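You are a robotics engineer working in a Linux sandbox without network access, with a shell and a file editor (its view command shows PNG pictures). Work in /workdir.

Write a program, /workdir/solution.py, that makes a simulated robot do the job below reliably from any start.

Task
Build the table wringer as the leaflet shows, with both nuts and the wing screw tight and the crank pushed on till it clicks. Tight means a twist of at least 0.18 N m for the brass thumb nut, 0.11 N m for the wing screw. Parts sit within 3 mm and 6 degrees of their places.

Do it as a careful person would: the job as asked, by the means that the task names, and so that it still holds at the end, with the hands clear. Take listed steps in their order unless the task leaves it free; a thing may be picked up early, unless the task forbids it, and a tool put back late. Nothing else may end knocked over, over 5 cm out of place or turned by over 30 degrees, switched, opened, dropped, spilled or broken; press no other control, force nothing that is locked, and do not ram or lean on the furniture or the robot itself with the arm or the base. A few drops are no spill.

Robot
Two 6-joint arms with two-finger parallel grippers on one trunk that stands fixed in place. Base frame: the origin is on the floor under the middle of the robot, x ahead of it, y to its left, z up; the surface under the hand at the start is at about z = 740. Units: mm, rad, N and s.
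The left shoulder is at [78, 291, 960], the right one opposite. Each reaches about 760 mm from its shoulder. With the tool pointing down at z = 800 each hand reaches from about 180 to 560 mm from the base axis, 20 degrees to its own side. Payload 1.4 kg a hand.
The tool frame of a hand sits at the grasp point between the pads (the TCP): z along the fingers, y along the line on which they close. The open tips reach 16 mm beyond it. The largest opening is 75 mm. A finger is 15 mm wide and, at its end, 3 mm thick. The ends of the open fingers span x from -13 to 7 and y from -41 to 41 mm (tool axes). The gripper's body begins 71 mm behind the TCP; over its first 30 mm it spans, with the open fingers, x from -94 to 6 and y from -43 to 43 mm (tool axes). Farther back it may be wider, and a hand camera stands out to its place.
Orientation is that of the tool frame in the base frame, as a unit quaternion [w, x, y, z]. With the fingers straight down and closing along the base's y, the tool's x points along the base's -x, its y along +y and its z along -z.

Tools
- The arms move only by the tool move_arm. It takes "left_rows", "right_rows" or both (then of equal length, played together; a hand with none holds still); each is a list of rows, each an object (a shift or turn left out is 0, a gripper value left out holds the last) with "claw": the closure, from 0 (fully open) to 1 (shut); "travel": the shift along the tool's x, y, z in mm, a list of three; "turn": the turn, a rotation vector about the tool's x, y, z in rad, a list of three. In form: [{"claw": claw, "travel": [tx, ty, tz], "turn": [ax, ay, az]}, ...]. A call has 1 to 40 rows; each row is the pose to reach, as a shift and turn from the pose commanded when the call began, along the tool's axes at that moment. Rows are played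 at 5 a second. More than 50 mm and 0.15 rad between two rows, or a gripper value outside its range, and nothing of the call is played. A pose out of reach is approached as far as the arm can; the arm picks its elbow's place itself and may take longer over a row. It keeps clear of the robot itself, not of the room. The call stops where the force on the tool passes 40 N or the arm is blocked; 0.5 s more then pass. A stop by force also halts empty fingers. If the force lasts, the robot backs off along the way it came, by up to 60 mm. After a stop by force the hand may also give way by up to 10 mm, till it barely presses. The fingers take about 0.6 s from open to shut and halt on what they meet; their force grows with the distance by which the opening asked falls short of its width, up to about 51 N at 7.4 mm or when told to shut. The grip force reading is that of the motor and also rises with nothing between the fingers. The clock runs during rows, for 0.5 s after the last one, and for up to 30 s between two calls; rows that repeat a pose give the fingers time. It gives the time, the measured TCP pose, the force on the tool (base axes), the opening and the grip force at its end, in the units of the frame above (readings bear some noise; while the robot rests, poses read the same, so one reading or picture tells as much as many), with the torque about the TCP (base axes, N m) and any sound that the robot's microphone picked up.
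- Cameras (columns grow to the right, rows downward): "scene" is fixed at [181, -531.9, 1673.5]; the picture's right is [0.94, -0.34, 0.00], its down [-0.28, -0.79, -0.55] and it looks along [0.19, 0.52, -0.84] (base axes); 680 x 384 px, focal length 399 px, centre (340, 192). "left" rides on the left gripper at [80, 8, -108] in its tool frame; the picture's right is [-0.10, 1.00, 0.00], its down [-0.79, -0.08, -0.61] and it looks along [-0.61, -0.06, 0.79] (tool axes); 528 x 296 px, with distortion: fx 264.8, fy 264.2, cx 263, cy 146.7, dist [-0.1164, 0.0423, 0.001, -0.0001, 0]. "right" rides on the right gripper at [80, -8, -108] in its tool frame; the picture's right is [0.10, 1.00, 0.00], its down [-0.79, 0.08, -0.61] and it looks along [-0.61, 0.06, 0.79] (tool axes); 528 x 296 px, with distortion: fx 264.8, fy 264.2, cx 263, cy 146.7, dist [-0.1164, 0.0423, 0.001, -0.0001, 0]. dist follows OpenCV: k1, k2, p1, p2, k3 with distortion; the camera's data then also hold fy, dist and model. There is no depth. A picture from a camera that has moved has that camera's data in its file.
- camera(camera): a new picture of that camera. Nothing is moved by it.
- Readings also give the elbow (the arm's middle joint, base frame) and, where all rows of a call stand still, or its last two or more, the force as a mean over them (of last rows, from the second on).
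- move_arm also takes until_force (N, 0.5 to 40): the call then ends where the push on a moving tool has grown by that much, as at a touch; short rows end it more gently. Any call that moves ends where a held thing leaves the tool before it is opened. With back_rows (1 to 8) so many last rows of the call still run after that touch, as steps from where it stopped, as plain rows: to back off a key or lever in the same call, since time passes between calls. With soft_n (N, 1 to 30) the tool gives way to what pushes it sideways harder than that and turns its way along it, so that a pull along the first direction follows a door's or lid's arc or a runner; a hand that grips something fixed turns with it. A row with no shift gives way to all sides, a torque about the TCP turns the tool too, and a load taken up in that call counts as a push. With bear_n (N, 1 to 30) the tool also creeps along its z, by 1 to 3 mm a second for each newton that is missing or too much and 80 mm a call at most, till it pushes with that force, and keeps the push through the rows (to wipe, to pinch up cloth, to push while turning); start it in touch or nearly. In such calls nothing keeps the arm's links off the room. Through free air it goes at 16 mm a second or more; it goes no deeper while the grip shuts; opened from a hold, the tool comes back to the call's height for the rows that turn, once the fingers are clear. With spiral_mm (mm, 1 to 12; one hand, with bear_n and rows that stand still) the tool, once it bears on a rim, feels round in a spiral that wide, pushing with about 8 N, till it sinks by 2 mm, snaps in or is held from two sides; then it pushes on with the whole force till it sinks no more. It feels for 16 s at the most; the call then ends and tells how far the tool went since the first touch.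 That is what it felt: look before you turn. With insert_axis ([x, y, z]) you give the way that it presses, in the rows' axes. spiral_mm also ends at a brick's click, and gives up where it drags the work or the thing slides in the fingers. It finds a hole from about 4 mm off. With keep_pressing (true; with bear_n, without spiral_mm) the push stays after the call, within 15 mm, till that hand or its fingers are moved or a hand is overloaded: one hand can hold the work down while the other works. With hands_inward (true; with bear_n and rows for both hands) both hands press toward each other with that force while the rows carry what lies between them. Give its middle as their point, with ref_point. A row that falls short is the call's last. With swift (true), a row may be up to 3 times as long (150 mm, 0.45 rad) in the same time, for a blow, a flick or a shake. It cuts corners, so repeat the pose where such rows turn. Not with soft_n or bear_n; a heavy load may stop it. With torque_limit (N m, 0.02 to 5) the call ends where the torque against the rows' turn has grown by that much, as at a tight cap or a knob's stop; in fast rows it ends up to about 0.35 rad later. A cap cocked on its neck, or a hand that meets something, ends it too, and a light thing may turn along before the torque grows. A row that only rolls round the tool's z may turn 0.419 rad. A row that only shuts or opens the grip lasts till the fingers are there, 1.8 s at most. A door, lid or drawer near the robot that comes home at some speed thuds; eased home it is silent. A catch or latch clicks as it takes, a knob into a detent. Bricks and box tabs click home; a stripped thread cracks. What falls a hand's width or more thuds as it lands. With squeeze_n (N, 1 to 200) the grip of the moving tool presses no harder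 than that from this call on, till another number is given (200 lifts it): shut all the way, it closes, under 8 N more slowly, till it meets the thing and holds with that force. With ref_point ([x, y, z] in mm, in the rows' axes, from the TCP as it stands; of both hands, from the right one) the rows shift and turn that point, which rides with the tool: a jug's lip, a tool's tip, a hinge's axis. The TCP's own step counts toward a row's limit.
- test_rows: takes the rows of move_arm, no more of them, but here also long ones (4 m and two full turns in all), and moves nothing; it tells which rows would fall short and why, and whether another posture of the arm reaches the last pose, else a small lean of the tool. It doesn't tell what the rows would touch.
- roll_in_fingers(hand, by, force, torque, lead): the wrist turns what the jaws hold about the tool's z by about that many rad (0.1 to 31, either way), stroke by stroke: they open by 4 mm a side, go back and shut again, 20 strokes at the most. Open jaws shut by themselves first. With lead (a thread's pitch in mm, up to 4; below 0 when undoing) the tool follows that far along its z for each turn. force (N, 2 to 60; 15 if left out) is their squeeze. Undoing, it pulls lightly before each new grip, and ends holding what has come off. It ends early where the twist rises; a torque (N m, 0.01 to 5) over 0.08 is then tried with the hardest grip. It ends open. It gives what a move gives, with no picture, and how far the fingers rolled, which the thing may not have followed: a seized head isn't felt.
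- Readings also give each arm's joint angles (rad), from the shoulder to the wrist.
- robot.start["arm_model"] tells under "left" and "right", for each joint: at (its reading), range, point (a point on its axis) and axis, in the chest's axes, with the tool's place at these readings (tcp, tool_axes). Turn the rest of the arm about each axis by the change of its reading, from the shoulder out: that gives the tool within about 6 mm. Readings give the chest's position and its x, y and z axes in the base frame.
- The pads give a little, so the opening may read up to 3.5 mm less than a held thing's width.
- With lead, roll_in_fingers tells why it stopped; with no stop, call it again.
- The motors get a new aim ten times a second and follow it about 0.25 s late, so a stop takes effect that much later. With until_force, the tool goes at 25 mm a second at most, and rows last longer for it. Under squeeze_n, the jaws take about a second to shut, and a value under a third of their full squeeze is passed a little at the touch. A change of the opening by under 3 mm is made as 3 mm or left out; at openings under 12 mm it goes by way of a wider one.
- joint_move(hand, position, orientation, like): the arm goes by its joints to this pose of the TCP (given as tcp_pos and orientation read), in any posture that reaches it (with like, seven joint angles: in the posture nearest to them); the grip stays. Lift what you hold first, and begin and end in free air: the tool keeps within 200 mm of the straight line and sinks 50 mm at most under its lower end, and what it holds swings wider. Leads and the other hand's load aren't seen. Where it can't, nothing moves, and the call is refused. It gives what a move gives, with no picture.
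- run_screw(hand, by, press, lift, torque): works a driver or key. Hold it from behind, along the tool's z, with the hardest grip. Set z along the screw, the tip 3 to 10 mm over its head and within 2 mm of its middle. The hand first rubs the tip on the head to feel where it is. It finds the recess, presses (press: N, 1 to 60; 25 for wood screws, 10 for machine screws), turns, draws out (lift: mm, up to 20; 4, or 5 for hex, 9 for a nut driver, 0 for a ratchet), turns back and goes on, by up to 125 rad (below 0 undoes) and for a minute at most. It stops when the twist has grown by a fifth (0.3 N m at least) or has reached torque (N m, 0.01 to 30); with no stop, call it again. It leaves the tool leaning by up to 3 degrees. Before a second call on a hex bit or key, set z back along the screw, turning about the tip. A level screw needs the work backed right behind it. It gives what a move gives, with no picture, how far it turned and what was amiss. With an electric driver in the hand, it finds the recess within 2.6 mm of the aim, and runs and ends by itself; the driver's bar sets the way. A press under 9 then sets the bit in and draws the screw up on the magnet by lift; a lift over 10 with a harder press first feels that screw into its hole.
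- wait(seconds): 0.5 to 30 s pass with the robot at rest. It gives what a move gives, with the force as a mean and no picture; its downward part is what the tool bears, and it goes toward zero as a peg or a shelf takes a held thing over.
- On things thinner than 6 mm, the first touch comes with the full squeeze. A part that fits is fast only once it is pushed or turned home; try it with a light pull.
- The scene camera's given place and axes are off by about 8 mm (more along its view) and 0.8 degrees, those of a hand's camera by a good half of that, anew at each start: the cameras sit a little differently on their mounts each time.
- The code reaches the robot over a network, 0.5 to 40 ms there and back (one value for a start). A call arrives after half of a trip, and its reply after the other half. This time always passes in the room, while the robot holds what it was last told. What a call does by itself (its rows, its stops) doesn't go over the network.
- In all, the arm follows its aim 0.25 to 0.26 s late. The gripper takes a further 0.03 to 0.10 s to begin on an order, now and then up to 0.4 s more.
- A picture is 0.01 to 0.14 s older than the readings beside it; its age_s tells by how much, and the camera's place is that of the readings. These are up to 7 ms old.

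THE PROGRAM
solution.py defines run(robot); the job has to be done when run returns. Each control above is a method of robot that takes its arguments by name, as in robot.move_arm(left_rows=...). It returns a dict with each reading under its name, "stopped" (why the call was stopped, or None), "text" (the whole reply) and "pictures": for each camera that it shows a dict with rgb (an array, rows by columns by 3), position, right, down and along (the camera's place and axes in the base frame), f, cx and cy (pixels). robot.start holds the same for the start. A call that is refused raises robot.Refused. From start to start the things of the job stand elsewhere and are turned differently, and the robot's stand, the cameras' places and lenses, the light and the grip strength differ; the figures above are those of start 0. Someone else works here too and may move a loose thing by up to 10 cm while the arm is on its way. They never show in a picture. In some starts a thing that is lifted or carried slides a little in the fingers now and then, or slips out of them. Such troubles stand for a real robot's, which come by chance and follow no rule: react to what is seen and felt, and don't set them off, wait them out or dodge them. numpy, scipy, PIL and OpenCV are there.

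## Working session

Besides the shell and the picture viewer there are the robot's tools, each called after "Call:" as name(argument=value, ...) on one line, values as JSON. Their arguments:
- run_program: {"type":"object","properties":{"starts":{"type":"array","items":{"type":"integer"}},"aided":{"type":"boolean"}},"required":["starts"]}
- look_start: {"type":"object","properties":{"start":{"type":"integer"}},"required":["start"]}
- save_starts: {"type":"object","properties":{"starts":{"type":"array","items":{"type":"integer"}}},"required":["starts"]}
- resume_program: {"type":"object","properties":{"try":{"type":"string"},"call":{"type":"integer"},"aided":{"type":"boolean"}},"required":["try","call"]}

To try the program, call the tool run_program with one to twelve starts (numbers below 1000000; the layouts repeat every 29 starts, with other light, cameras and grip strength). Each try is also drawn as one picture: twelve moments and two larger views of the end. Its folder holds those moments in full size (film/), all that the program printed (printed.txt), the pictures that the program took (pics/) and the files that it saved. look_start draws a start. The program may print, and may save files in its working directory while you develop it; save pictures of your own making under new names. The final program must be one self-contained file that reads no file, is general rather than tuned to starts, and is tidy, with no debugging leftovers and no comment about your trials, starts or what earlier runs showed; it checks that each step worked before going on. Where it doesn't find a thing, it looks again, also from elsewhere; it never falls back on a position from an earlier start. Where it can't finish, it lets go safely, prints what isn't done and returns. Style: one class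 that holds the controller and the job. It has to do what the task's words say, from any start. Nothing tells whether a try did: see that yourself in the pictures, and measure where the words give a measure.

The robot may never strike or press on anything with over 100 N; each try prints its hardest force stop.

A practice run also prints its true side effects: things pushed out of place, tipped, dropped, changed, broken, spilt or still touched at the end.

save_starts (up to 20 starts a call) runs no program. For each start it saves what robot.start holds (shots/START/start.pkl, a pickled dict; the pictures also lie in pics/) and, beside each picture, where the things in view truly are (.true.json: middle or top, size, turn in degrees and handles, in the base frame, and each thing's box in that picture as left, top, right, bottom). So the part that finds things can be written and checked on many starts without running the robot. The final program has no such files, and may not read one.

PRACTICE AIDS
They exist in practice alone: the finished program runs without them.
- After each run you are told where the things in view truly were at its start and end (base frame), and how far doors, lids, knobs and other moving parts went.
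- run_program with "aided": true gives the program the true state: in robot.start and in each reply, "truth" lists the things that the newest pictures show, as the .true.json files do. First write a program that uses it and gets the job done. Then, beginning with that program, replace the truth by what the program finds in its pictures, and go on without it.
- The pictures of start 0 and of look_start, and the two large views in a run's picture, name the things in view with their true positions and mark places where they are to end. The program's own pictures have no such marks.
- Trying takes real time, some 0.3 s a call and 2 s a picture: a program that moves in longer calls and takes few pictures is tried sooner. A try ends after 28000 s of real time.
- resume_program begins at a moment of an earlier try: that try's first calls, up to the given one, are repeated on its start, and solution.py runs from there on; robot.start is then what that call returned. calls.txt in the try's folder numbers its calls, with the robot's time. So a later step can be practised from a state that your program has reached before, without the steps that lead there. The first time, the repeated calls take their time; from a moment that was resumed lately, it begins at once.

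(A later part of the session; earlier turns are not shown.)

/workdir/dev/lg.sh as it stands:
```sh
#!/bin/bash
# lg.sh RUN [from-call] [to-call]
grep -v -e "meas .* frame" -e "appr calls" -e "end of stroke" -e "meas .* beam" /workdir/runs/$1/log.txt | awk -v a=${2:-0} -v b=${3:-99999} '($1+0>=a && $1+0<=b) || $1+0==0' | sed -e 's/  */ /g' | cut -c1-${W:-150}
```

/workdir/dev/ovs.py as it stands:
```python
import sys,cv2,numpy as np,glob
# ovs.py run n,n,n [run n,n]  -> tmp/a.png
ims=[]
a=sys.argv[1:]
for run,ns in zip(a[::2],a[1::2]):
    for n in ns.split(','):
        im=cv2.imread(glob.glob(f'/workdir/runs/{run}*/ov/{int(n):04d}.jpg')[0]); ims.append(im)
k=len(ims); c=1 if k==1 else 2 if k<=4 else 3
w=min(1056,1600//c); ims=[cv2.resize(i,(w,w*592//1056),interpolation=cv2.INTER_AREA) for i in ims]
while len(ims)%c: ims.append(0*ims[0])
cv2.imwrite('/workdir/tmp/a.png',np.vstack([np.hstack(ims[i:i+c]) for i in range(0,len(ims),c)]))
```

```bash
cd /workdir && grep -l "left the tool" runs/*/log.txt; for f in $(grep -l "left the tool" runs/*/log.txt); do echo == $f; grep -v -e "meas " -e "appr calls" $f | grep -B4 -A5 "left the tool" | sed -e 's/  */ /g' | cut -c1-190; done | tail -60
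```

```text
runs/022_start21/log.txt
runs/025_start59/log.txt
runs/036_start81/log.txt
== runs/022_start21/log.txt
259 462s step 1 99 2.5 0.13 [6.7, -2.2, 7.5] [-0.03, 0.0, 0.13] 26.2 50.2
260 463s step 1 93 2.8 0.32 [7.2, -4.8, 4.9] [0.09, 0.06, 0.32] 25.5 49.6
261 464s step 1 88 3.9 0.52 [1.8, -2.5, -0.3] [0.09, 0.06, 0.52] 25.5 49.7
262 464s step 1 82 2.8 0.08 [8.6, -1.7, 3.8] [-0.04, 0.21, 0.08] 5.4 0.0
263 465s > move_arm stopped in row 1 (left hand): the held thing left the tool; the commanded pose is now the measured one | left joints allow a turn about the tool's z of: [2.269, -1.92] st
263 465s step 1 76 0.0 0.08 [1.9, -1.2, -0.5] [0.06, 0.0, 0.08] 0.0 35.1
Traceback (most recent call last):
 File "solution.py", line 1751, in run
 try: script(s)
 ~~~~~~^^^
== runs/025_start59/log.txt
542 936s load 542 spring share 1.00 n 56 w 11.7 [-3. -0. 0.3] [ 0.2 8.5 -0.1]
547 941s INSTALL spring [ 0. 0. 142.]
547 941s PLAN spring right cost 2.0 tilt 10 lean 0 at [ 0.5 0. 16. ] [252.2 61.4 740. ] -> [351.1 -18.7 882. ] cpu 0.0
556 951s load 556 spring share 0.97 n 67 w 11.4 [0.3 0. 0.9] [-0.3 -0.8 0.5]
557 954s > move_arm | stopped in row 4 (right hand): the held thing left the tool; the commanded pose is now the measured one
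557 954s SETBACK the spring slipped from the fingers
557 954s RECOVER
589 1037s INSTALL spring [ 0. 0. 142.]
589 1037s PLAN spring left cost 2.9 tilt 38 lean 0 at [ 1.8 0. 16.6] [484.3 710.5 740. ] -> [250. 60. 740.] cpu 0.2
589 1037s PLAN spring right cost 2.5 tilt 10 lean 0 at [ 0.5 0. 16. ] [250. 60. 740.] -> [351.2 -18.7 882. ] cpu 0.2
== runs/036_start81/log.txt
114 253s PLAN wooden roller left cost 2.4 tilt 20 lean 0 at [ 1.7 0. -4.7] [445.5 612.2 770. ] -> [409.9 232.7 818. ] cpu 1.0
114 253s PLAN top roller left cost 2.6 tilt 30 lean 0 at [ 2.5 0. -4.3] [526.5 597.3 770. ] -> [409.9 232.7 862. ] cpu 0.6
114 253s SWING -1 35 left 53.2 [-103.1 0. 166.5] [ 0. 160. -0.]
119 269s shut 53.9 [1.8, 0.3, 6.3]
128 288s > move_arm | stopped in row 8 (left hand): the held thing left the tool; the commanded pose is now the measured one
128 288s PLAN pan left cost 2.3 tilt 20 lean 0 at [ 0. 48.6 13. ] [294.9 628.4 740. ] -> [360.2 227.2 760. ] cpu 0.2
128 288s PLAN wooden roller left cost 2.4 tilt 20 lean 0 at [ 1.7 0. -4.7] [445.5 612.2 770. ] -> [360.2 227.2 818. ] cpu 1.1
128 288s PLAN top roller left cost 2.6 tilt 30 lean 0 at [ 2.5 0. -4.3] [526.5 597.3 770. ] -> [360.2 227.2 862. ] cpu 0.6
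128 288s CK placed cpu 173
128 288s INSTALL pan [ 0. 0. 12.]
```

```bash
cd /workdir && for r in 74 76 77 78 80; do echo == $r; grep -e SETBACK -e WIGGLE -e "hardest at" runs/036_start$r/log.txt | sed -e 's/  */ /g' | cut -c1-140 | uniq -f2 | head -24; done
```

```text
== 74
496 784s WIGGLE False [-13.5 17.7 7.5]
500 791s SETBACK the beam can't be made out in the fingers
535 846s WIGGLE False [-0.3 1. 6.6]
552 873s WIGGLE False [ 0.3 -0.4 5.5]
569 900s WIGGLE False [0.5 0.1 6.5]
576 916s WIGGLE False [-3. 2.7 55.6]
583 931s WIGGLE False [-4.4 0.3 55.3]
590 946s WIGGLE False [ 0.5 -4. 56.3]
592 948s SETBACK the beam does not go in
625 999s WIGGLE False [-0.3 0.7 9.1]
713 1136s WIGGLE False [-1. 2.7 28.5]
727 1157s WIGGLE False [-5.5 3.1 26.2]
735 1173s WIGGLE False [ 0.9 4.1 35.9]
890 1444s WIGGLE True [-1. -0.6 10.5]
== 76
565 862s WIGGLE False [ 1.1 3. 27.3]
605 918s WIGGLE False [-1.1 2.6 15.5]
617 937s WIGGLE False [-5.2 -7.5 14.2]
745 1183s WIGGLE False [-4.2 0.1 15.7]
752 1198s WIGGLE False [ 1. -0. 28.9]
759 1212s WIGGLE False [-0.2 -0.6 23.4]
== 77
162 266s SETBACK the bearing is not where it was
378 583s > move_arm | stops so far: 1, the hardest at 48 N stopped in row 4 (left hand): the force on the tool passed its limit at 48 N (the
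738 1158s > move_arm | stops so far: 1, the hardest at 48 N stopped in row 6 (left hand): the torque grew by the amount asked; the commanded
857 1385s > move_arm | stops so far: 1, the hardest at 48 N stopped in row 9 (left hand): the torque grew by the amount asked; the commanded
== 78
182 342s SETBACK the pan is not where it was
211 383s SETBACK the pan has slid in the fingers
352 590s WIGGLE True [ 0.2 -0.5 112.6]
494 792s WIGGLE False [ 1.7 -0.9 53.1]
505 804s WIGGLE True [ 0.1 -1.7 45.3]
855 1344s WIGGLE False [ 2.6 -0.6 14.6]
== 80
270 481s WIGGLE False [ -0.5 -0.3 116. ]
592 934s WIGGLE False [-3.8 1.9 40.8]
605 954s WIGGLE False [-3.1 -1.1 26.2]
614 971s WIGGLE False [-0.8 3. 36.4]
621 986s WIGGLE False [-2.1 -0.8 42. ]
629 1001s WIGGLE False [-3.9 2. 35. ]
636 1016s WIGGLE False [-3.1 -5.6 41.6]
638 1018s SETBACK the collar does not go in
965 1592s WIGGLE False [ 0.1 2.1 18. ]
978 1608s WIGGLE True [-2.6 -1.3 12.9]
996 1651s SETBACK the screw does not sit in its place
```

```bash
cd /workdir && W=190 dev/lg.sh 036_start74 470 745 | grep -v -e "meas " -e "stops so far" | grep -v '^[A-Z ]' | head -90
```

```text
471 746s load 471 beam share 0.93 n 144 w 53.8 [-0.9 -0. 0.9] [-0.3 -0. -0.3]
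473 752s load 473 beam share 0.92 n 144 w 53.8 [-0.9 0. 0.9] [-0.3 0.1 -0.2]
475 754s load 475 beam share 0.92 n 143 w 53.8 [-1. 0.1 1. ] [-0.1 0.4 -0. ]
476 756s creep to 39.5 True 0.6,22.9,49.0 8.9,21.0,35.1 F [11.7, -2.0, -6.3]
477 757s > move_arm | right hand out of reach, approached as far as the arm can: row 1 (row 1: the arm is stretched; short by 3.0 mm and 0.0 rad)
482 763s creep to -1.0 False 1.6,13.5,32.3 3.0,1.5,30.7 2.9,0.9,26.6 3.6,-3.3,26.1 1.1,-2.5,25.4 F [5.8, -3.0, 9.7]
484 769s > move_arm | right hand out of reach, approached as far as the arm can: row 9 (row 9: the arm is stretched; short by 4.0 mm and 0.0 rad)
495 780s creep to 1.0 False -13.6,-6.1,22.1 -10.0,10.1,10.0 -9.4,15.9,7.2 -9.4,17.5,5.8 -9.2,17.8,5.3 -9.3,17.6,4.5 F [3.0, -25.6, 6.1]
496 784s WIGGLE False [-13.5 17.7 7.5]
499 789s load 499 beam share 0.08 n 137 w 54.4 [-1. 0.1 1. ] [-0.1 0.4 -0. ]
500 791s SETBACK the beam can't be made out in the fingers
500 791s RECOVER
502 798s load 502 beam share 0.07 n 138 w 53.8 [-1. 0.1 1. ] [-0.1 0.4 -0. ]
507 804s INSTALL beam [ 0. 0. 173.]
507 804s PLAN beam right cost 3.8 tilt 45 lean 0 at [-18.6 0. 10.6] [ 597.3 -403.7 740. ] -> [401.8 212.3 913. ] cpu 0.0
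515 812s shut 53.8 [-3.7, 0.9, 4.6]
517 815s load 517 beam share 0.93 n 135 w 53.8 [0.8 0. 0.7] [ 0.4 -0.1 -0.3]
519 821s load 519 beam share 0.93 n 135 w 53.8 [0.8 0.1 0.7] [ 0.4 -0.1 -0.2]
522 823s load 522 beam share 0.92 n 134 w 53.8 [0.8 0.1 0.7] [ 0.4 -0.2 -0.3]
526 828s creep to 39.5 True -0.9,-0.4,50.9 -1.0,-0.2,46.3 -0.8,-1.0,45.0 -0.6,-0.6,42.0 -0.5,-0.6,39.9 F [9.1, 16.4, 0.8]
532 834s creep to -1.0 False -1.7,-1.2,7.3 -1.6,-1.1,6.1 -1.9,-0.5,5.0 -1.5,-1.0,4.0 -1.4,0.2,3.5 F [7.2, 13.8, 3.2]
535 846s WIGGLE False [-0.3 1. 6.6]
538 850s load 538 beam share 0.94 n 115 w 53.8 [0.6 0.1 0.7] [ 0. 1.9 -0.2]
541 853s creep to 39.5 True 3.7,1.5,51.3 -1.9,-0.8,50.5 -0.6,-0.3,40.9 -0.4,-0.2,38.9 F [10.0, 16.5, -0.2]
549 861s creep to -1.0 False -1.5,-1.1,8.6 -1.9,-0.6,6.5 -2.4,0.5,5.2 -2.1,-0.4,4.2 -1.9,-0.9,3.3 -1.8,-0.8,3.1 F [5.9, 11.8, 3.3]
552 873s WIGGLE False [ 0.3 -0.4 5.5]
555 877s load 555 beam share 0.97 n 106 w 53.8 [-0.3 0. 0. ] [-0.1 2.3 0. ]
560 882s creep to 39.5 True 4.8,1.2,52.5 1.5,-0.2,51.1 -0.6,-0.4,48.8 -0.3,-0.2,42.9 -0.2,-0.3,40.7 -0.0,-0.3,38.9 F [9.5, 16.7, -0.3]
566 888s creep to -1.0 False -1.2,0.1,7.8 -1.6,-0.4,6.4 -1.7,0.3,5.3 -1.7,-0.6,4.6 -1.9,-0.2,4.0 F [4.9, 11.2, 1.0]
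569 900s WIGGLE False [0.5 0.1 6.5]
571 902s load 571 beam share 0.95 n 104 w 53.8 [-0.1 -0. 0. ] [-0. 0.8 0. ]
573 905s creep to 39.5 False 3.1,-1.4,53.6 -0.6,-0.8,54.8 -1.0,0.6,52.7 F [-1.0, -2.6, -2.2]
576 916s WIGGLE False [-3. 2.7 55.6]
578 917s load 578 beam share 0.96 n 113 w 53.8 [0.2 0. 0. ] [ 0. -1.5 -0.1]
580 919s creep to 39.5 False 2.9,2.4,49.0 2.6,2.9,48.5 -0.7,1.2,50.5 F [-7.6, -14.4, -7.8]
583 931s WIGGLE False [-4.4 0.3 55.3]
585 932s load 585 beam share 0.97 n 113 w 53.8 [ 0.1 0. -0. ] [-0. -0.6 -0. ]
587 934s creep to 39.5 False 2.5,4.2,51.6 0.4,-1.0,55.1 0.2,-1.6,52.1 F [-6.5, -14.4, -9.1]
590 946s WIGGLE False [ 0.5 -4. 56.3]
592 948s SETBACK the beam does not go in
592 948s RECOVER
594 954s load 594 beam share 0.89 n 121 w 53.8 [ 0.2 0. -0.1] [ 0. -1.7 -0. ]
599 959s INSTALL beam [ 0. 0. 173.]
599 959s PLAN beam right cost 3.8 tilt 45 lean 0 at [-18.6 0. 10.6] [ 601. -399. 740.] -> [401.7 212.1 913. ] cpu 0.0
607 967s shut 53.8 [0.5, 0.2, 2.2]
609 970s load 609 beam share 0.93 n 135 w 53.8 [1.1 0.1 0. ] [0.7 0. 0.1]
611 976s load 611 beam share 0.90 n 135 w 53.8 [1.1 0.1 0.1] [0.7 0. 0.1]
614 978s load 614 beam share 0.93 n 138 w 53.8 [1.2 0.1 0.1] [ 0.6 -0.9 0.2]
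617 981s creep to 39.5 True -1.0,1.0,48.7 -0.6,-0.2,45.9 -0.9,0.5,42.7 -0.9,0.5,40.4 F [8.7, 16.8, 0.1]
622 987s creep to -1.0 False -1.3,-1.3,6.1 -1.7,-0.7,5.0 -1.2,0.3,4.4 -0.6,-0.9,4.1 F [7.6, 12.3, 2.0]
625 999s WIGGLE False [-0.3 0.7 9.1]
628 1002s load 628 beam share 0.90 n 135 w 53.8 [1. 0.1 0. ] [ 0.2 0.6 -0. ]
632 1006s creep to 39.5 True 0.9,-0.1,52.8 0.4,0.6,50.1 0.7,-0.1,48.8 -0.6,0.3,44.2 -0.7,0.4,38.3 F [7.0, 13.2, 0.3]
639 1014s creep to -1.0 False -2.0,-1.0,7.3 -1.9,-0.4,6.1 -2.0,-0.6,5.2 -1.9,-1.0,4.0 -1.8,-1.3,3.1 -1.9,-1.2,3.0 F [5.7, 12.1, 3.1]
642 1016s GAUGE 642 beam [-0.4 -0.2 2.8] 0.95/138 [ -0. -0.2 179.8]
642 1016s CK beam cpu 164
642 1016s INSTALL collar [100. -16.5 189. ]
642 1016s PLAN collar left cost 2.7 tilt 0 lean 0 at [ 0. 0. 11.] [315.3 -42.6 740. ] -> [308.6 172.1 929. ] cpu 0.4
650 1036s shut 18.6 [-5.7, 7.7, 3.7]
652 1039s load 652 collar share 0.59 n 61 w 18.6 [-0. 0. 0.] [0. 0. 0.]
655 1045s load 655 collar share 0.72 n 61 w 18.6 [-0.3 0. 0.3] [ 0.1 1.4 -0. ]
659 1049s load 659 collar share 0.77 n 61 w 18.6 [-0.2 -0. 0.2] [0.1 1.3 0. ]
665 1055s creep to 23.5 True 0.3,-1.9,38.2 -0.2,0.1,33.4 -0.1,-0.1,30.7 0.1,-0.3,28.3 -0.3,-0.4,25.6 -0.5,-0.9,23.8 F [1.4, -2.4, 1.9]
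669 1059s creep to -1.0 False -0.4,-0.1,4.6 0.2,0.7,1.6 -0.4,-0.1,0.7 -0.4,-0.3,0.3 F [1.4, -2.5, 15.6]
672 1063s GAUGE 672 collar [-1.5 -0.1 5.3] 0.67/57 0.80/59 0.44/64 0.27/78 0.14/82 [-0. -3.6 15. ]
672 1063s CK collar cpu 167
672 1063s INSTALL collar [-100. 16.5 189. ]
672 1063s PLAN collar right cost 2.5 tilt 20 lean 0 at [-0.2 0. 11. ] [ 560.6 -176.6 740. ] -> [310. -60. 740.] cpu 0.8
672 1063s PLAN collar left cost 3.8 tilt 20 lean 0 at [-0.2 0. 11. ] [310. -60. 740.] -> [494.9 252.3 929. ] cpu 0.8
681 1082s shut 18.6 [2.6, 1.6, 0.6]
683 1085s load 683 collar share 0.99 n 56 w 18.6 [-0.6 0. 0.2] [-0. 0.3 -0. ]
685 1088s load 685 collar share 1.00 n 56 w 18.6 [-0.7 0.1 0.2] [-0. 0.3 -0. ]
690 1093s PLAN collar left cost 3.3 tilt 20 lean 0 at [-0.2 0. 11. ] [312.4 -58.7 740. ] -> [494.9 252.3 929. ] cpu 0.3
697 1110s shut 18.2 [-3.3, 4.0, 3.2]
699 1112s load 699 collar share 0.99 n 56 w 18.2 [-1.1 -0. 0.6] [ 0. 0.9 -0. ]
701 1116s load 701 collar share 0.99 n 56 w 18.2 [-1.3 -0. 0.7] [-0. 1.3 0. ]
705 1120s load 705 collar share 0.98 n 56 w 18.2 [-1.1 -0. 0.5] [-0. 1.4 0. ]
710 1124s creep to 23.5 False 0.4,-0.2,36.6 -0.1,0.5,35.5 0.8,0.3,30.5 0.9,-0.3,27.5 0.9,-0.1,26.7 0.7,-0.3,26.3 F [7.7, -0.1, 6.5]
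713 1136s WIGGLE False [-1. 2.7 28.5]
716 1138s load 716 collar share 0.96 n 55 w 18.2 [-1.4 -0. 0.6] [-0. 1.6 0. ]
724 1146s creep to 23.5 False 2.3,-0.0,38.7 -0.6,-0.3,31.7 -0.1,0.0,28.1 0.1,-0.2,26.5 0.1,-0.3,26.0 0.2,-0.1,25.1 F [4.8, -0.4, 11.2]
727 1157s WIGGLE False [-5.5 3.1 26.2]
730 1160s load 730 collar share 0.93 n 55 w 18.2 [-1.3 -0. 0.4] [-0. 2.1 0. ]
732 1162s creep to 23.5 False 4.7,-3.2,35.1 3.8,-1.2,35.2 2.5,0.4,33.7 F [0.0, 0.2, 2.6]
735 1173s WIGGLE False [ 0.9 4.1 35.9]
738 1175s load 738 collar share 0.96 n 55 w 17.9 [-1.3 -0. 0.4] [-0. 1.1 0. ]
744 1181s creep to 23.5 True 1.4,-0.1,41.3 -1.6,-0.3,35.6 -3.9,-0.0,34.3 -3.5,0.5,31.0 -1.4,-0.4,25.6 -1.4,-0.5,23.1 F [10.4, 0.5, 3.1]
```

```bash
cd /workdir && (W=170 dev/lg.sh 036_start76 540 790; echo; W=170 dev/lg.sh 036_start80 575 690 ) | grep -v -e "meas " -e "stops so far" -e " load " -e CK -e shut | grep -v '^[A-Z ]' | head -90
```

```text
562 850s creep to 23.5 False 0.2,-0.8,39.5 -0.3,0.4,31.3 0.3,-0.4,28.1 0.7,-1.4,26.7 0.9,-1.3,26.1 0.9,-1.2,25.7 F [5.6, -1.2, 10.3]
565 862s WIGGLE False [ 1.1 3. 27.3]
573 869s creep to 23.5 True 2.0,-3.7,37.3 1.2,-0.2,36.3 -0.3,0.3,35.1 0.5,-0.4,30.6 -0.0,-0.2,28.6 -0.3,-0.0,24.2 F [7.9, -3.0, 2.5]
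577 874s creep to -1.0 False -0.3,-0.1,3.2 0.5,0.1,1.0 -0.3,0.0,0.4 -0.2,0.0,0.0 F [4.7, -1.5, 7.0]
580 876s GAUGE 580 collar [-1.3 -1.5 2.6] 0.76/62 [-1.4 2.3 60. ]
580 876s INSTALL nut [100. -16.5 201. ]
580 876s PLAN nut right cost 2.0 tilt 10 lean 0 at [ 0.3 0. 11. ] [ 347.1 -435.7 740. ] -> [279.3 13.8 941. ] cpu 0.0
602 906s creep to 11.5 False 2.1,0.2,23.3 -0.6,-0.0,20.8 -0.3,-0.1,18.1 0.2,-0.2,15.8 0.4,-0.2,15.5 0.7,-0.7,15.1 F [1.6, 2.2, 12.1]
605 918s WIGGLE False [-1.1 2.6 15.5]
614 926s creep to 11.5 False 2.6,1.1,26.8 0.4,-0.1,22.4 -0.8,0.2,20.1 0.7,0.1,15.9 0.8,-0.3,15.4 1.0,-0.4,14.8 F [2.8, 3.2, 12.4]
617 937s WIGGLE False [-5.2 -7.5 14.2]
627 946s creep to 11.5 True 3.8,-0.9,26.0 1.8,-0.2,21.8 2.3,-0.2,19.0 2.8,-0.1,15.9 2.1,-0.0,13.9 2.3,0.0,11.0 F [3.1, 3.4, 2.5]
629 948s creep to 8.0 True 2.3,0.0,11.0 1.9,0.3,10.3 2.2,0.2,8.8 F [-3.1, -3.6, 3.5]
632 951s GAUGE 632 nut [ 2.6 0.4 10.8] 0.99/88 [ 1.3 -1.1 -165. ]
636 961s GAUGE 636 nut [ 1.7 0.1 11. ] 0.88/83 [ 0.9 1.1 -165. ]
662 1016s GAUGE 662 nut [-2. 0.7 8.4] 0.86/102 [ -1.9 0.9 -167.5]
693 1086s GAUGE 693 nut [-1.8 0.8 5.2] 0.78/101 [ 0.5 -0.4 12.5]
715 1134s > move_arm | stopped in row 3 (left hand): the torque grew by the amount asked; the commanded pose is now the measured one
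719 1138s > move_arm | left hand out of reach, approached as far as the arm can: row 1 (row 1: the arm can't take that pose from this posture; short by 0.0 mm and 0.052 r
720 1140s INSTALL nut [-100. 16.5 201. ]
720 1140s PLAN nut right cost 2.6 tilt 45 lean 0 at [ 1.4 0. 11.6] [ 323.5 -491.4 740. ] -> [450.1 123. 941. ] cpu 0.0
742 1171s creep to 11.5 False 0.3,-0.8,23.6 0.1,-0.7,21.6 -0.1,-0.3,18.5 -0.3,0.3,14.7 -3.4,-0.5,14.4 -5.3,-0.3,13.8 F [4.9, 6.9, 5.5]
745 1183s WIGGLE False [-4.2 0.1 15.7]
749 1186s creep to 11.5 False 0.7,-1.1,23.8 1.0,-0.4,23.5 1.0,0.1,22.8 F [2.6, 2.2, 1.3]
752 1198s WIGGLE False [ 1. -0. 28.9]
756 1201s creep to 11.5 False 6.1,1.1,18.6 3.5,-0.2,20.5 2.5,-0.6,20.3 F [-0.8, -0.7, 2.8]
759 1212s WIGGLE False [-0.2 -0.6 23.4]
769 1221s creep to 11.5 True 0.5,-0.9,29.5 -0.6,0.7,21.7 -1.7,0.8,16.1 -2.0,0.8,13.2 -5.2,0.4,12.9 -7.0,0.4,12.1 F [2.8, 3.5, 3.0]
772 1224s creep to 8.0 False -7.0,0.4,12.1 -6.7,-1.2,9.4 -6.3,-1.0,10.3 -5.8,-1.1,10.9 F [11.8, 13.8, -0.4]


589 923s creep to 23.5 False 5.0,-0.7,36.6 2.1,-0.5,39.2 0.4,0.9,35.4 F [-7.6, -9.6, -3.8]
592 934s WIGGLE False [-3.8 1.9 40.8]
602 943s creep to 23.5 False 2.3,0.2,37.9 -0.9,-0.1,31.5 -0.3,-0.2,27.9 -2.7,0.5,26.4 -3.0,0.5,26.1 -4.1,1.7,25.7 F [4.1, 6.9, 6.6]
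605 954s WIGGLE False [-3.1 -1.1 26.2]
611 959s creep to 23.5 False -0.5,-0.5,39.8 3.4,-0.9,35.4 4.2,-0.9,32.2 3.8,-0.1,32.5 2.9,-0.4,32.4 F [-5.3, -7.0, -2.5]
614 971s WIGGLE False [-0.8 3. 36.4]
618 974s creep to 23.5 False 2.5,1.8,37.1 -1.1,0.3,41.3 -1.1,-0.7,38.9 F [-5.7, -7.8, -1.7]
621 986s WIGGLE False [-2.1 -0.8 42. ]
626 990s creep to 23.5 False 3.7,2.6,30.5 0.4,2.5,32.6 0.9,2.6,30.6 F [1.2, 3.4, 2.6]
629 1001s WIGGLE False [-3.9 2. 35. ]
633 1004s creep to 23.5 False 0.1,5.4,37.1 3.0,-0.9,34.5 0.1,-1.9,36.9 F [-5.6, -11.3, -4.7]
636 1016s WIGGLE False [-3.1 -5.6 41.6]
638 1018s RECOVER
645 1029s INSTALL collar [-100. 16.5 189. ]
645 1029s PLAN collar right cost 4.3 tilt 45 lean 0 at [-0.4 0. 10.9] [ 679.9 -391.4 740. ] -> [424.8 153.8 929. ] cpu 0.2
667 1055s creep to 23.5 True 1.2,-0.5,42.3 -0.9,-0.1,37.3 0.1,0.3,31.6 -0.5,0.1,30.1 0.4,0.4,25.7 0.9,0.4,22.3 F [5.8, 7.6, 2.5]
672 1060s creep to -1.0 False 1.4,0.6,3.8 0.7,0.1,2.7 0.6,0.0,1.2 0.5,-0.4,0.6 0.6,0.2,0.2 F [0.4, 0.6, 9.1]
675 1063s GAUGE 675 collar [0.8 0.3 1. ] 0.85/61 [ -1.6 0.9 150. ]
675 1063s INSTALL nut [100. -16.5 201. ]
675 1063s PLAN nut right cost 2.0 tilt 10 lean 0 at [ 0.3 0. 11. ] [ 326.8 -167.3 740. ] -> [311.3 -14.2 941. ] cpu 0.1
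```

```bash
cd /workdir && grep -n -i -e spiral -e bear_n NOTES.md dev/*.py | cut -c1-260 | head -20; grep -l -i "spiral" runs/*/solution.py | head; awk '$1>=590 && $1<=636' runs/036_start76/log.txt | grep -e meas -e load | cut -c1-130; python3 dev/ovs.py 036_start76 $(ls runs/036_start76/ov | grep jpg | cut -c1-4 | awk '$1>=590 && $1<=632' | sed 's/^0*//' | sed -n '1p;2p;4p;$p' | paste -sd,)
```

```text
runs/024_start58/solution.py
runs/025_start58/solution.py
runs/025_start59/solution.py
runs/025_start60/solution.py
runs/025_start63/solution.py
runs/026_start58/solution.py
runs/026_start59/solution.py
590 892s   load 590 nut share 1.00 n 72 w 27.0 [-1.1 -0.1  0.7] [0.  1.3 0. ]
592 897s   meas 592 frame share 0.90 n 234 sur 5  [-0.   2.4  0.6] [ 0.1  0.1 -0.3]
592 897s   meas 592 beam share 0.92 n 158 sur 3  [-0.3  0.   0.4] [-0.  0. -0.]
592 897s   load 592 nut share 0.97 n 72 w 27.0 [-1.  -0.1  0.7] [ 0.1  1.1 -0. ]
596 901s   meas 596 frame share 0.90 n 270 sur 3  [-0.9  0.6  1.2] [-0.   0.2 -0.2]
596 901s   meas 596 beam share 1.00 n 100 sur 1  [-0.4 -0.   0.1] [-0. -0.  0.]
596 901s   load 596 nut share 0.96 n 72 w 27.0 [-0.9 -0.1  0.6] [ 0.2  1.1 -0. ]
608 920s   meas 608 frame share 0.32 n 266 sur 6 BAD [-0.  -0.8 -0.3] [0. 0. 0.]
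608 920s   meas 608 beam share 0.40 n 102 sur 4 BAD [1.2 0.1 0.4] [ 0. -0.  0.]
608 920s   load 608 nut share 0.98 n 72 w 27.0 [-1.  -0.1  0.8] [ 0.1  1.1 -0. ]
620 940s   meas 620 frame share 0.92 n 278 sur 4  [1.1 0.8 0.3] [ 0.  -0.  -0.1]
620 940s   meas 620 beam share 1.00 n 98 sur 1  [0.3 0.1 0.2] [-0.   0.   0.1]
620 940s   load 620 nut share 0.98 n 72 w 27.0 [-1.  -0.1  0.8] [ 0.2  1.1 -0. ]
632 951s   meas 632 frame share 0.93 n 238 sur 4  [ 1.9  0.4 -0.5] [ 0.  -0.2  0. ]
632 951s   meas 632 beam share 0.99 n 125 sur 1  [-0.1 -0.1  0.1] [0. 0. 0.]
636 961s   meas 636 frame share 0.90 n 268 sur 4  [-0.8 -1.5  0.6] [-0.1  0.1  0. ]
636 961s   meas 636 beam share 0.91 n 176 sur 6  [-0.1  0.1  1.2] [ 0.1 -0.   0.1]
```

View /workdir/tmp/a.png

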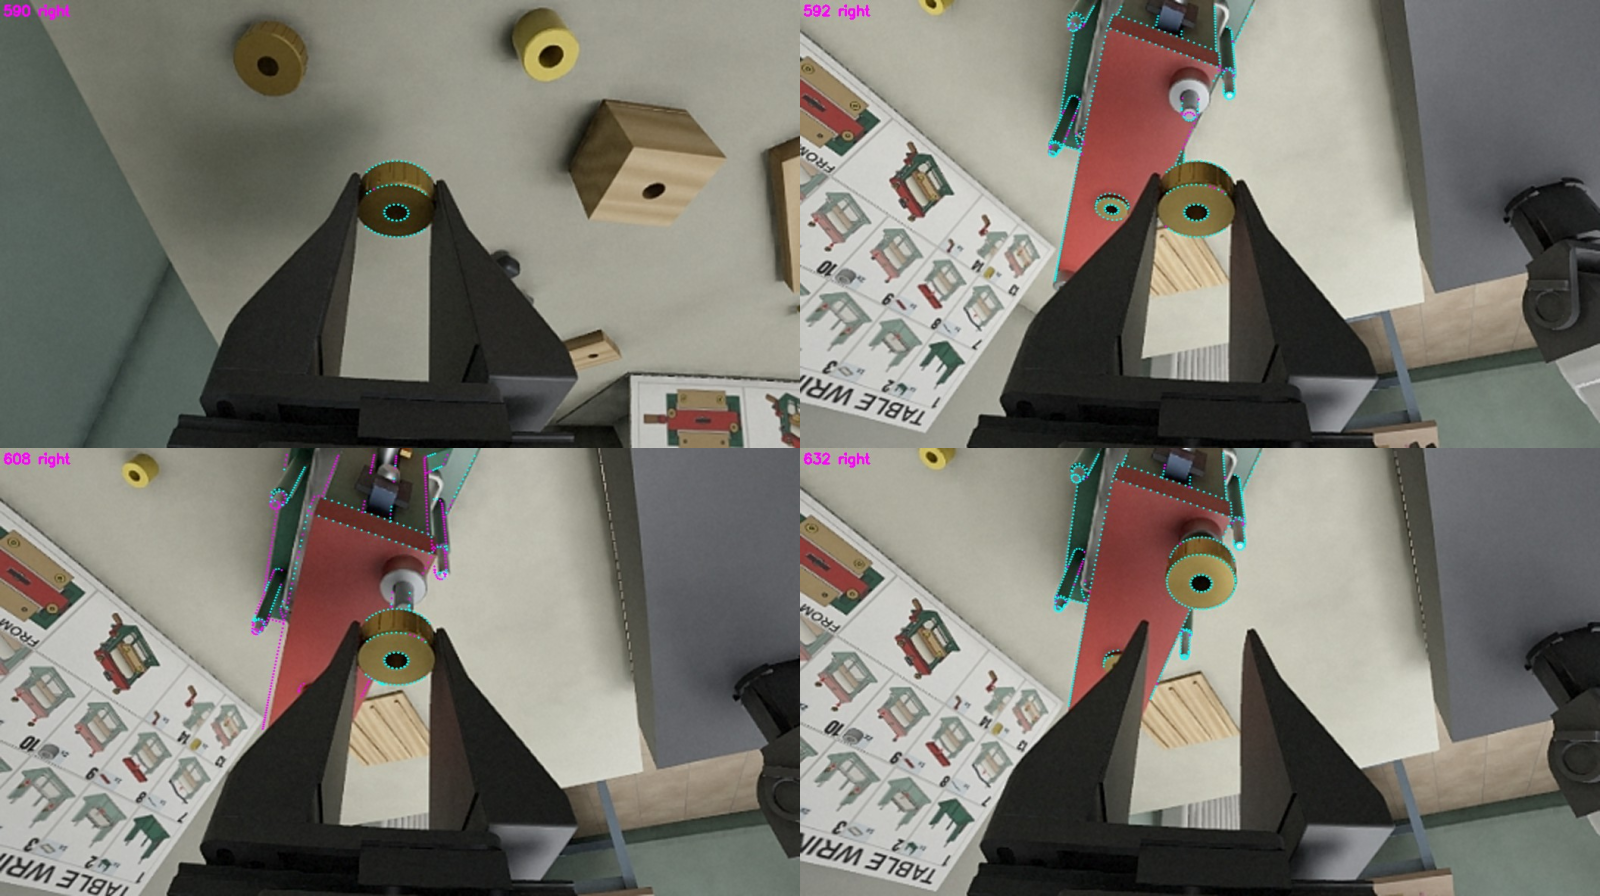

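```bash
cd /workdir && grep -h -i -B1 -A1 -e spiral -e "first touch" runs/02[4-6]_*/log.txt | sed -e 's/  */ /g' | cut -c1-250 | head -40; grep -n -i -B6 -A8 spiral runs/026_start58/solution.py | cut -c1-150 | head -50
```

```text
2141-    def lower(self, hand, target, spot, mm, step):
2142-        """Brings a part down to so far from its seat; tells whether it got there."""
2143-        self.move(hand, target(mm), step, hold=1)
2144-        return self.gap_to(hand, target(mm), spot) < 4.5
2145-
2146-    def wiggle(self, hand, target, spot, mm):
2147:        """Presses a part lightly on what stops it, and moves it round in a spiral."""
2148-        stop = self.gap_to(hand, target(0), spot)
2149-        t = np.linspace(0, 1, 30)
2150-        across = np.c_[np.cos(6 * np.pi * t), np.sin(6 * np.pi * t)] * (2 + 4 * t[:, None])
2151-        shifts = across @ np.roll(np.diag(spot.axis * 0 + 1), -1 - spot.axis.argmax(), 0)[:2]
2152-        self.move(hand, shift(shifts @ self.frame.pose[:3, :3].T) @ target(max(stop - 5, mm - 1)), 10, hold=0)
2153-        return self.lower(hand, target, spot, mm, 3)
2154-
2155-    def insert(self, thing, leg, spot):
```

```bash
cd /workdir && python3 - <<'E'
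import cv2,numpy as np
ims=[]
for n in (592,596,620,632):
    im=cv2.imread(f'runs/036_start76/ov/{n:04d}.jpg'); c=im[40:330,400:640]; ims.append(cv2.resize(c,None,fx=1.65,fy=1.65,interpolation=cv2.INTER_CUBIC))
cv2.imwrite('tmp/a.png',np.hstack(ims))
E
sed -n 1,200p src/f_picture.py
```

```text
# ---------------------------------------------------------------------------------------------
# Pictures, and fitting models to their edges. T is always the model's pose in the camera's axes.

def picture(raw):
    u, _, v = np.linalg.svd(np.c_[raw["right"], raw["down"], raw["along"]])
    given = shift(raw["position"])
    given[:3, :3] = u @ v
    rgb = np.asarray(raw["rgb"], "f4")
    return Record(rgb=rgb, given=given, size=np.array(rgb.shape[1::-1]),
                  focal=np.array([raw["f"], raw.get("fy", raw["f"])]),
                  centre=np.array([raw["cx"], raw["cy"]]), lens=raw.get("dist", np.zeros(5)),
                  hidden=np.zeros(rgb.shape[:2], bool), odds=None)


def project(pic, points):
    flat_xy = points[..., :2] / np.maximum(points[..., 2:], 1e-3)
    x, y, k = flat_xy[..., 0], flat_xy[..., 1], pic.lens
    r = np.minimum(x * x + y * y, 4)
    gain = 1 + k[0] * r + k[1] * r * r
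    bent = np.stack([x * gain + 2 * k[2] * x * y + k[3] * (r + 2 * x * x),
                     y * gain + 2 * k[3] * x * y + k[2] * (r + 2 * y * y)], -1)
    return bent * pic.focal + pic.centre


def ray(pic, pixels):
    pixels = np.asarray(pixels, float)
    rays = np.concatenate([(pixels - pic.centre) / pic.focal, np.ones_like(pixels[..., :1])], -1)
    for _ in range(6):
        rays[..., :2] = np.clip(rays[..., :2] + (pixels - project(pic, rays)) / pic.focal, -3, 3)
    return rays


def sample(image, pixels):
    at = np.asarray(pixels, "f4").reshape(len(pixels), -1, 2)
    out = cv2.remap(image, at[..., 0], at[..., 1], cv2.INTER_LINEAR,
                    borderMode=cv2.BORDER_REPLICATE)
    return out.reshape(pixels.shape[:-1] + image.shape[2:])


def in_view(pic, points):
    """Which points (in the camera's axes) fall on the picture, clear of the hand."""
    pixels = project(pic, points)
    seen = (points[..., 2] > 20) & ((pixels > 3) & (pixels < pic.size - 4)).all(-1)
    column, row = pixels[seen].round().astype(int).T
    seen[seen] = ~pic.hidden[row, column]
    return seen


def hand_mask(pic, mount, width):
    """The pixels that the hand itself covers."""
    mask = np.zeros(pic.rgb.shape[:2], "u1")
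    hulls = [np.array(list(product((-94, 7), (-58, 58), (-63, -90))))]
    for side in (1, -1):
        cuts = finger_cuts(width, side)
        hulls += [np.r_[a, b] for a, b in zip(cuts, cuts[1:])]
    for hull in hulls:
        pixels = project(pic, apply(inv(mount), np.r_[hull, *((hull + h) / 2 for h in hull)]))
        cv2.fillConvexPoly(mask, cv2.convexHull(pixels.round().astype("i4")), 1)
    return cv2.dilate(mask, cv2.getStructuringElement(cv2.MORPH_ELLIPSE, (7, 7))) > 0


def visible_edges(pic, model, T, others=()):
    """The edge points that should show, and the normals of the edges in the picture."""
    eye = inv(T)[:3, 3]
    X, D = edge_points(model, eye)
    keep = in_view(pic, apply(T, X))
    X, D = X[keep], D[keep]
    sight, depth = X - eye, apply(T, X)[:, 2]
    length, across = norm(sight), np.cross(D, sight)
    aside = unit(across) * (0.45 * depth / pic.focal[0])[:, None]
    rays = np.r_[sight + aside, sight - aside, sight]
    hit, stuff, normal = cast(model, eye, rays)
    own = np.isfinite(hit)
    for other, T2 in others:
        A = inv(T2) @ T
        hit2, stuff2, _ = cast(other, apply(A, eye), rays @ A[:3, :3].T)
        nearer = hit2 < hit
        hit[nearer], own[nearer] = hit2[nearer], False
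        stuff = np.where(nearer, stuff2, stuff)
    behind = (np.minimum(hit, 50).reshape(3, -1) - 1) * length
    own, stuff, normal = own.reshape(3, -1), stuff.reshape(3, -1), normal.reshape(3, -1, 3)
    slack = 1.5 + depth / 200
    keep = ((behind[2] > -0.6) & (norm(across) > 0.25 * length) & (behind[:2].min(0) > -2 * slack)
            & (own[:2] & (behind[:2] < 3 * slack)).any(0)
            & ((stuff[0] != stuff[1]) | ((normal[0] * normal[1]).sum(1) < 0.85)
               | (abs(behind[0] - behind[1]) > 6 * slack)))
    X, D = X[keep], D[keep]
    pixels = project(pic, apply(T, X))
    tangent = project(pic, apply(T, X + 0.1 * D)) - pixels
    normals = unit(tangent[:, ::-1] * (1, -1))
    normals *= np.sign(((project(pic, apply(T, X + aside[keep])) - pixels) * normals).sum(1))[:, None]
    light = (stuff[:2, keep] == "rim") * 1 - (stuff[:2, keep] == "hole")
    sharp = (stuff[0] != stuff[1])[keep] & ((stuff[:2, keep] != "wall").all(0) | light.any(0))
    plain = 1 + 2 * sharp - 0.7 * (stuff[:2, keep] == "black").all(0)
    return Record(points=X, pixels=pixels, normals=normals, plain=plain, rise=light[0] - light[1],
                  weights=np.minimum(norm(tangent) * model.step * 10 / 3, 1))


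def colour_steps(pic, edges, reach):
    """Offsets along the normals, and sizes, of the three strongest steps in colour."""
    s = np.arange(-reach - 2, reach + 2.01, 0.5)
    line = edges.pixels[:, None] + edges.normals[:, None] * s[:, None]
    tangent = edges.normals[:, None, ::-1] * (1, -1)
    colours = sum(sample(pic.rgb, line + tangent * k) for k in (-1, 0, 1)) / 3
    change = colours[:, 3:] - colours[:, :-3]
    step = norm(change) * (change.sum(-1) * edges.rise[:, None] >= 0)
    step[:, 1:-1] = (step[:, 2:] + 2 * step[:, 1:-1] + step[:, :-2]) / 4
    before, here, after = step[:, :-2], step[:, 1:-1], step[:, 2:]
    size = np.where((here > before) & (here >= after) & (here > 7), here, 0)
    offset = s[4:-1] - 0.75 + 0.25 * (after - before) / np.maximum(2 * here - before - after, 1e-6)
    best = np.argsort(-size, 1)[:, :3]
    return np.take_along_axis(offset, best, 1), np.take_along_axis(size, best, 1)


def edge_jacobian(pic, T, edges):
    """How the edge points move along their normals with a twist in the model's axes."""
    Y = apply(T, edges.points)
    moved = project(pic, Y + 0.05 * T[:3, :3].T[:, None]) - project(pic, Y)
    slope = (moved * edges.normals).sum(-1).T / 0.05
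    return np.c_[slope, np.cross(edges.points, slope)]


def fit_edges(pic, model, expected, spread, others=(), start=None, reaches=(4, 2.5)):
    """Fits a model that is expected at a pose, with a covariance in its own axes.

    Gives the pose, the share of the edges that were found, and the picture's information."""
    T, prior = expected if start is None else start, np.linalg.inv(spread)
    for reach in reaches:
        edges = visible_edges(pic, model, T, others)
        if len(edges.points) < 8:
            return Record(T=T, share=0.0, count=0, info=np.zeros((6, 6)), edges=edges)
        offsets, sizes = colour_steps(pic, edges, reach)
        merit = np.minimum(sizes / 30, 1) * np.sqrt(sizes / np.maximum(sizes[:, :1], 1e-6))
        for width in np.geomspace(0.8 * reach, max(0.25 * reach, 0.6), 5):
            moved = ((project(pic, apply(T, edges.points)) - edges.pixels) * edges.normals).sum(1)
            misses = offsets - moved[:, None]
            weights = merit / (1 + (misses / width) ** 2) ** 2
            best = np.arange(len(moved)), weights.argmax(1)
            miss, weight = misses[best], weights[best] * edges.weights * 0.5 / width ** 2
            J = edge_jacobian(pic, T, edges)
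            info = J.T @ (J * weight[:, None])
            pull = J.T @ (weight * miss) - prior @ untwist(inv(expected) @ T)
            T = T @ twist(np.linalg.solve(info + prior, pull))
    edges.found, edges.miss, edges.weight = (abs(miss) < 1.0) & (weight > 0), miss, weight
    share = np.average(edges.found, weights=edges.weights * edges.plain)
    return Record(T=T, share=share, count=edges.weights.sum(), info=info, edges=edges)


def seek(pic, model, T, motions, spread, others=()):
    """The best fit of a model that may have made any of some motions, in its own axes."""
    edges = visible_edges(pic, model, T, others)
    if len(edges.points) < 8:
        return fit_edges(pic, model, T, spread, others)
    points = apply(T @ motions, edges.points)
    pixels, aside, fits = project(pic, points), 1.5 * edges.normals, []
    step = norm(sample(pic.rgb, pixels + aside) - sample(pic.rgb, pixels - aside))
    score = (np.minimum(step, 40) * in_view(pic, points)) @ edges.weights
    for _ in range(3):
        best = score.argmax()
        fits.append(fit_edges(pic, model, T @ motions[best], spread, others))
        score[norm(pixels - pixels[best]).mean(1) < 4] = 0
    return max(fits, key=lambda fit: fit.share * min(fit.count / edges.weights.sum() + 0.3, 1))


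# The edges of a finger that its own camera sees: both ends (x, y beyond the pad, z), the number
# of points, and on which side the finger lies.
FINGER_EDGES = (((6.55, 2.7, 15.7), (6.56, 7.5, -11.5), 8, 1),
                ((6.56, 7.5, -11.5), (6.76, 23.1, -49.3), 14, 1),
                ((6.3, 0.1, 15.7), (-4.4, 0.1, 15.6), 4, -1),
                ((-4.4, 0.1, 15.6), (-17.0, 0.1, 1.7), 8, -1),
                ((-17.0, 0.1, 1.7), (-40.4, 1.7, -24.3), 10, -1))


def finger_edges(pic, mounts, width):
    """The pixels of the fingers' outlines for a stack of mounts, and the outward normals."""
    points, steps = [], []
    for side, (a, b, count, sense) in product((1, -1), FINGER_EDGES):
        a, b = (np.multiply(end, (1, side, 1)) + (0, side * width / 2, 0) for end in (a, b))
        points.append(a + np.outer((np.arange(count) + 0.5) / count, b - a))
        steps.append(np.tile(0.1 * unit(b - a) * side * sense, (count, 1)))
    points, steps = np.concatenate(points), np.concatenate(steps)
    pixels = project(pic, apply(inv(mounts), points))
    tangent = project(pic, apply(inv(mounts[0]), points + steps)) - pixels[0]
    return pixels, unit(tangent[:, ::-1] * (1, -1))


def fit_mount(hand, shots):
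    """The camera's pose in the tool's axes, from (picture, opening) pairs that show the fingers."""
    usual = twist(CAMERA_MOUNT[hand])
    greys = [pic.rgb.mean(2) for pic, _ in shots]

    def mounts(v):
        return shift(v[..., :3]) @ usual @ twist(v * (0, 0, 0, 1, 1, 1))

    x, widths = np.zeros(6), [width for _, width in shots]
    for cell, count in ((2.0, 7), (0.7, 3)):
        trial = x + np.stack(grid(*[np.arange(-count, count + 1) * cell] * 3, 0, 0, 0), 1)
        score = 0
        for (pic, _), grey, width in zip(shots, greys, widths):
            pixels, normals = finger_edges(pic, mounts(trial), width)
```

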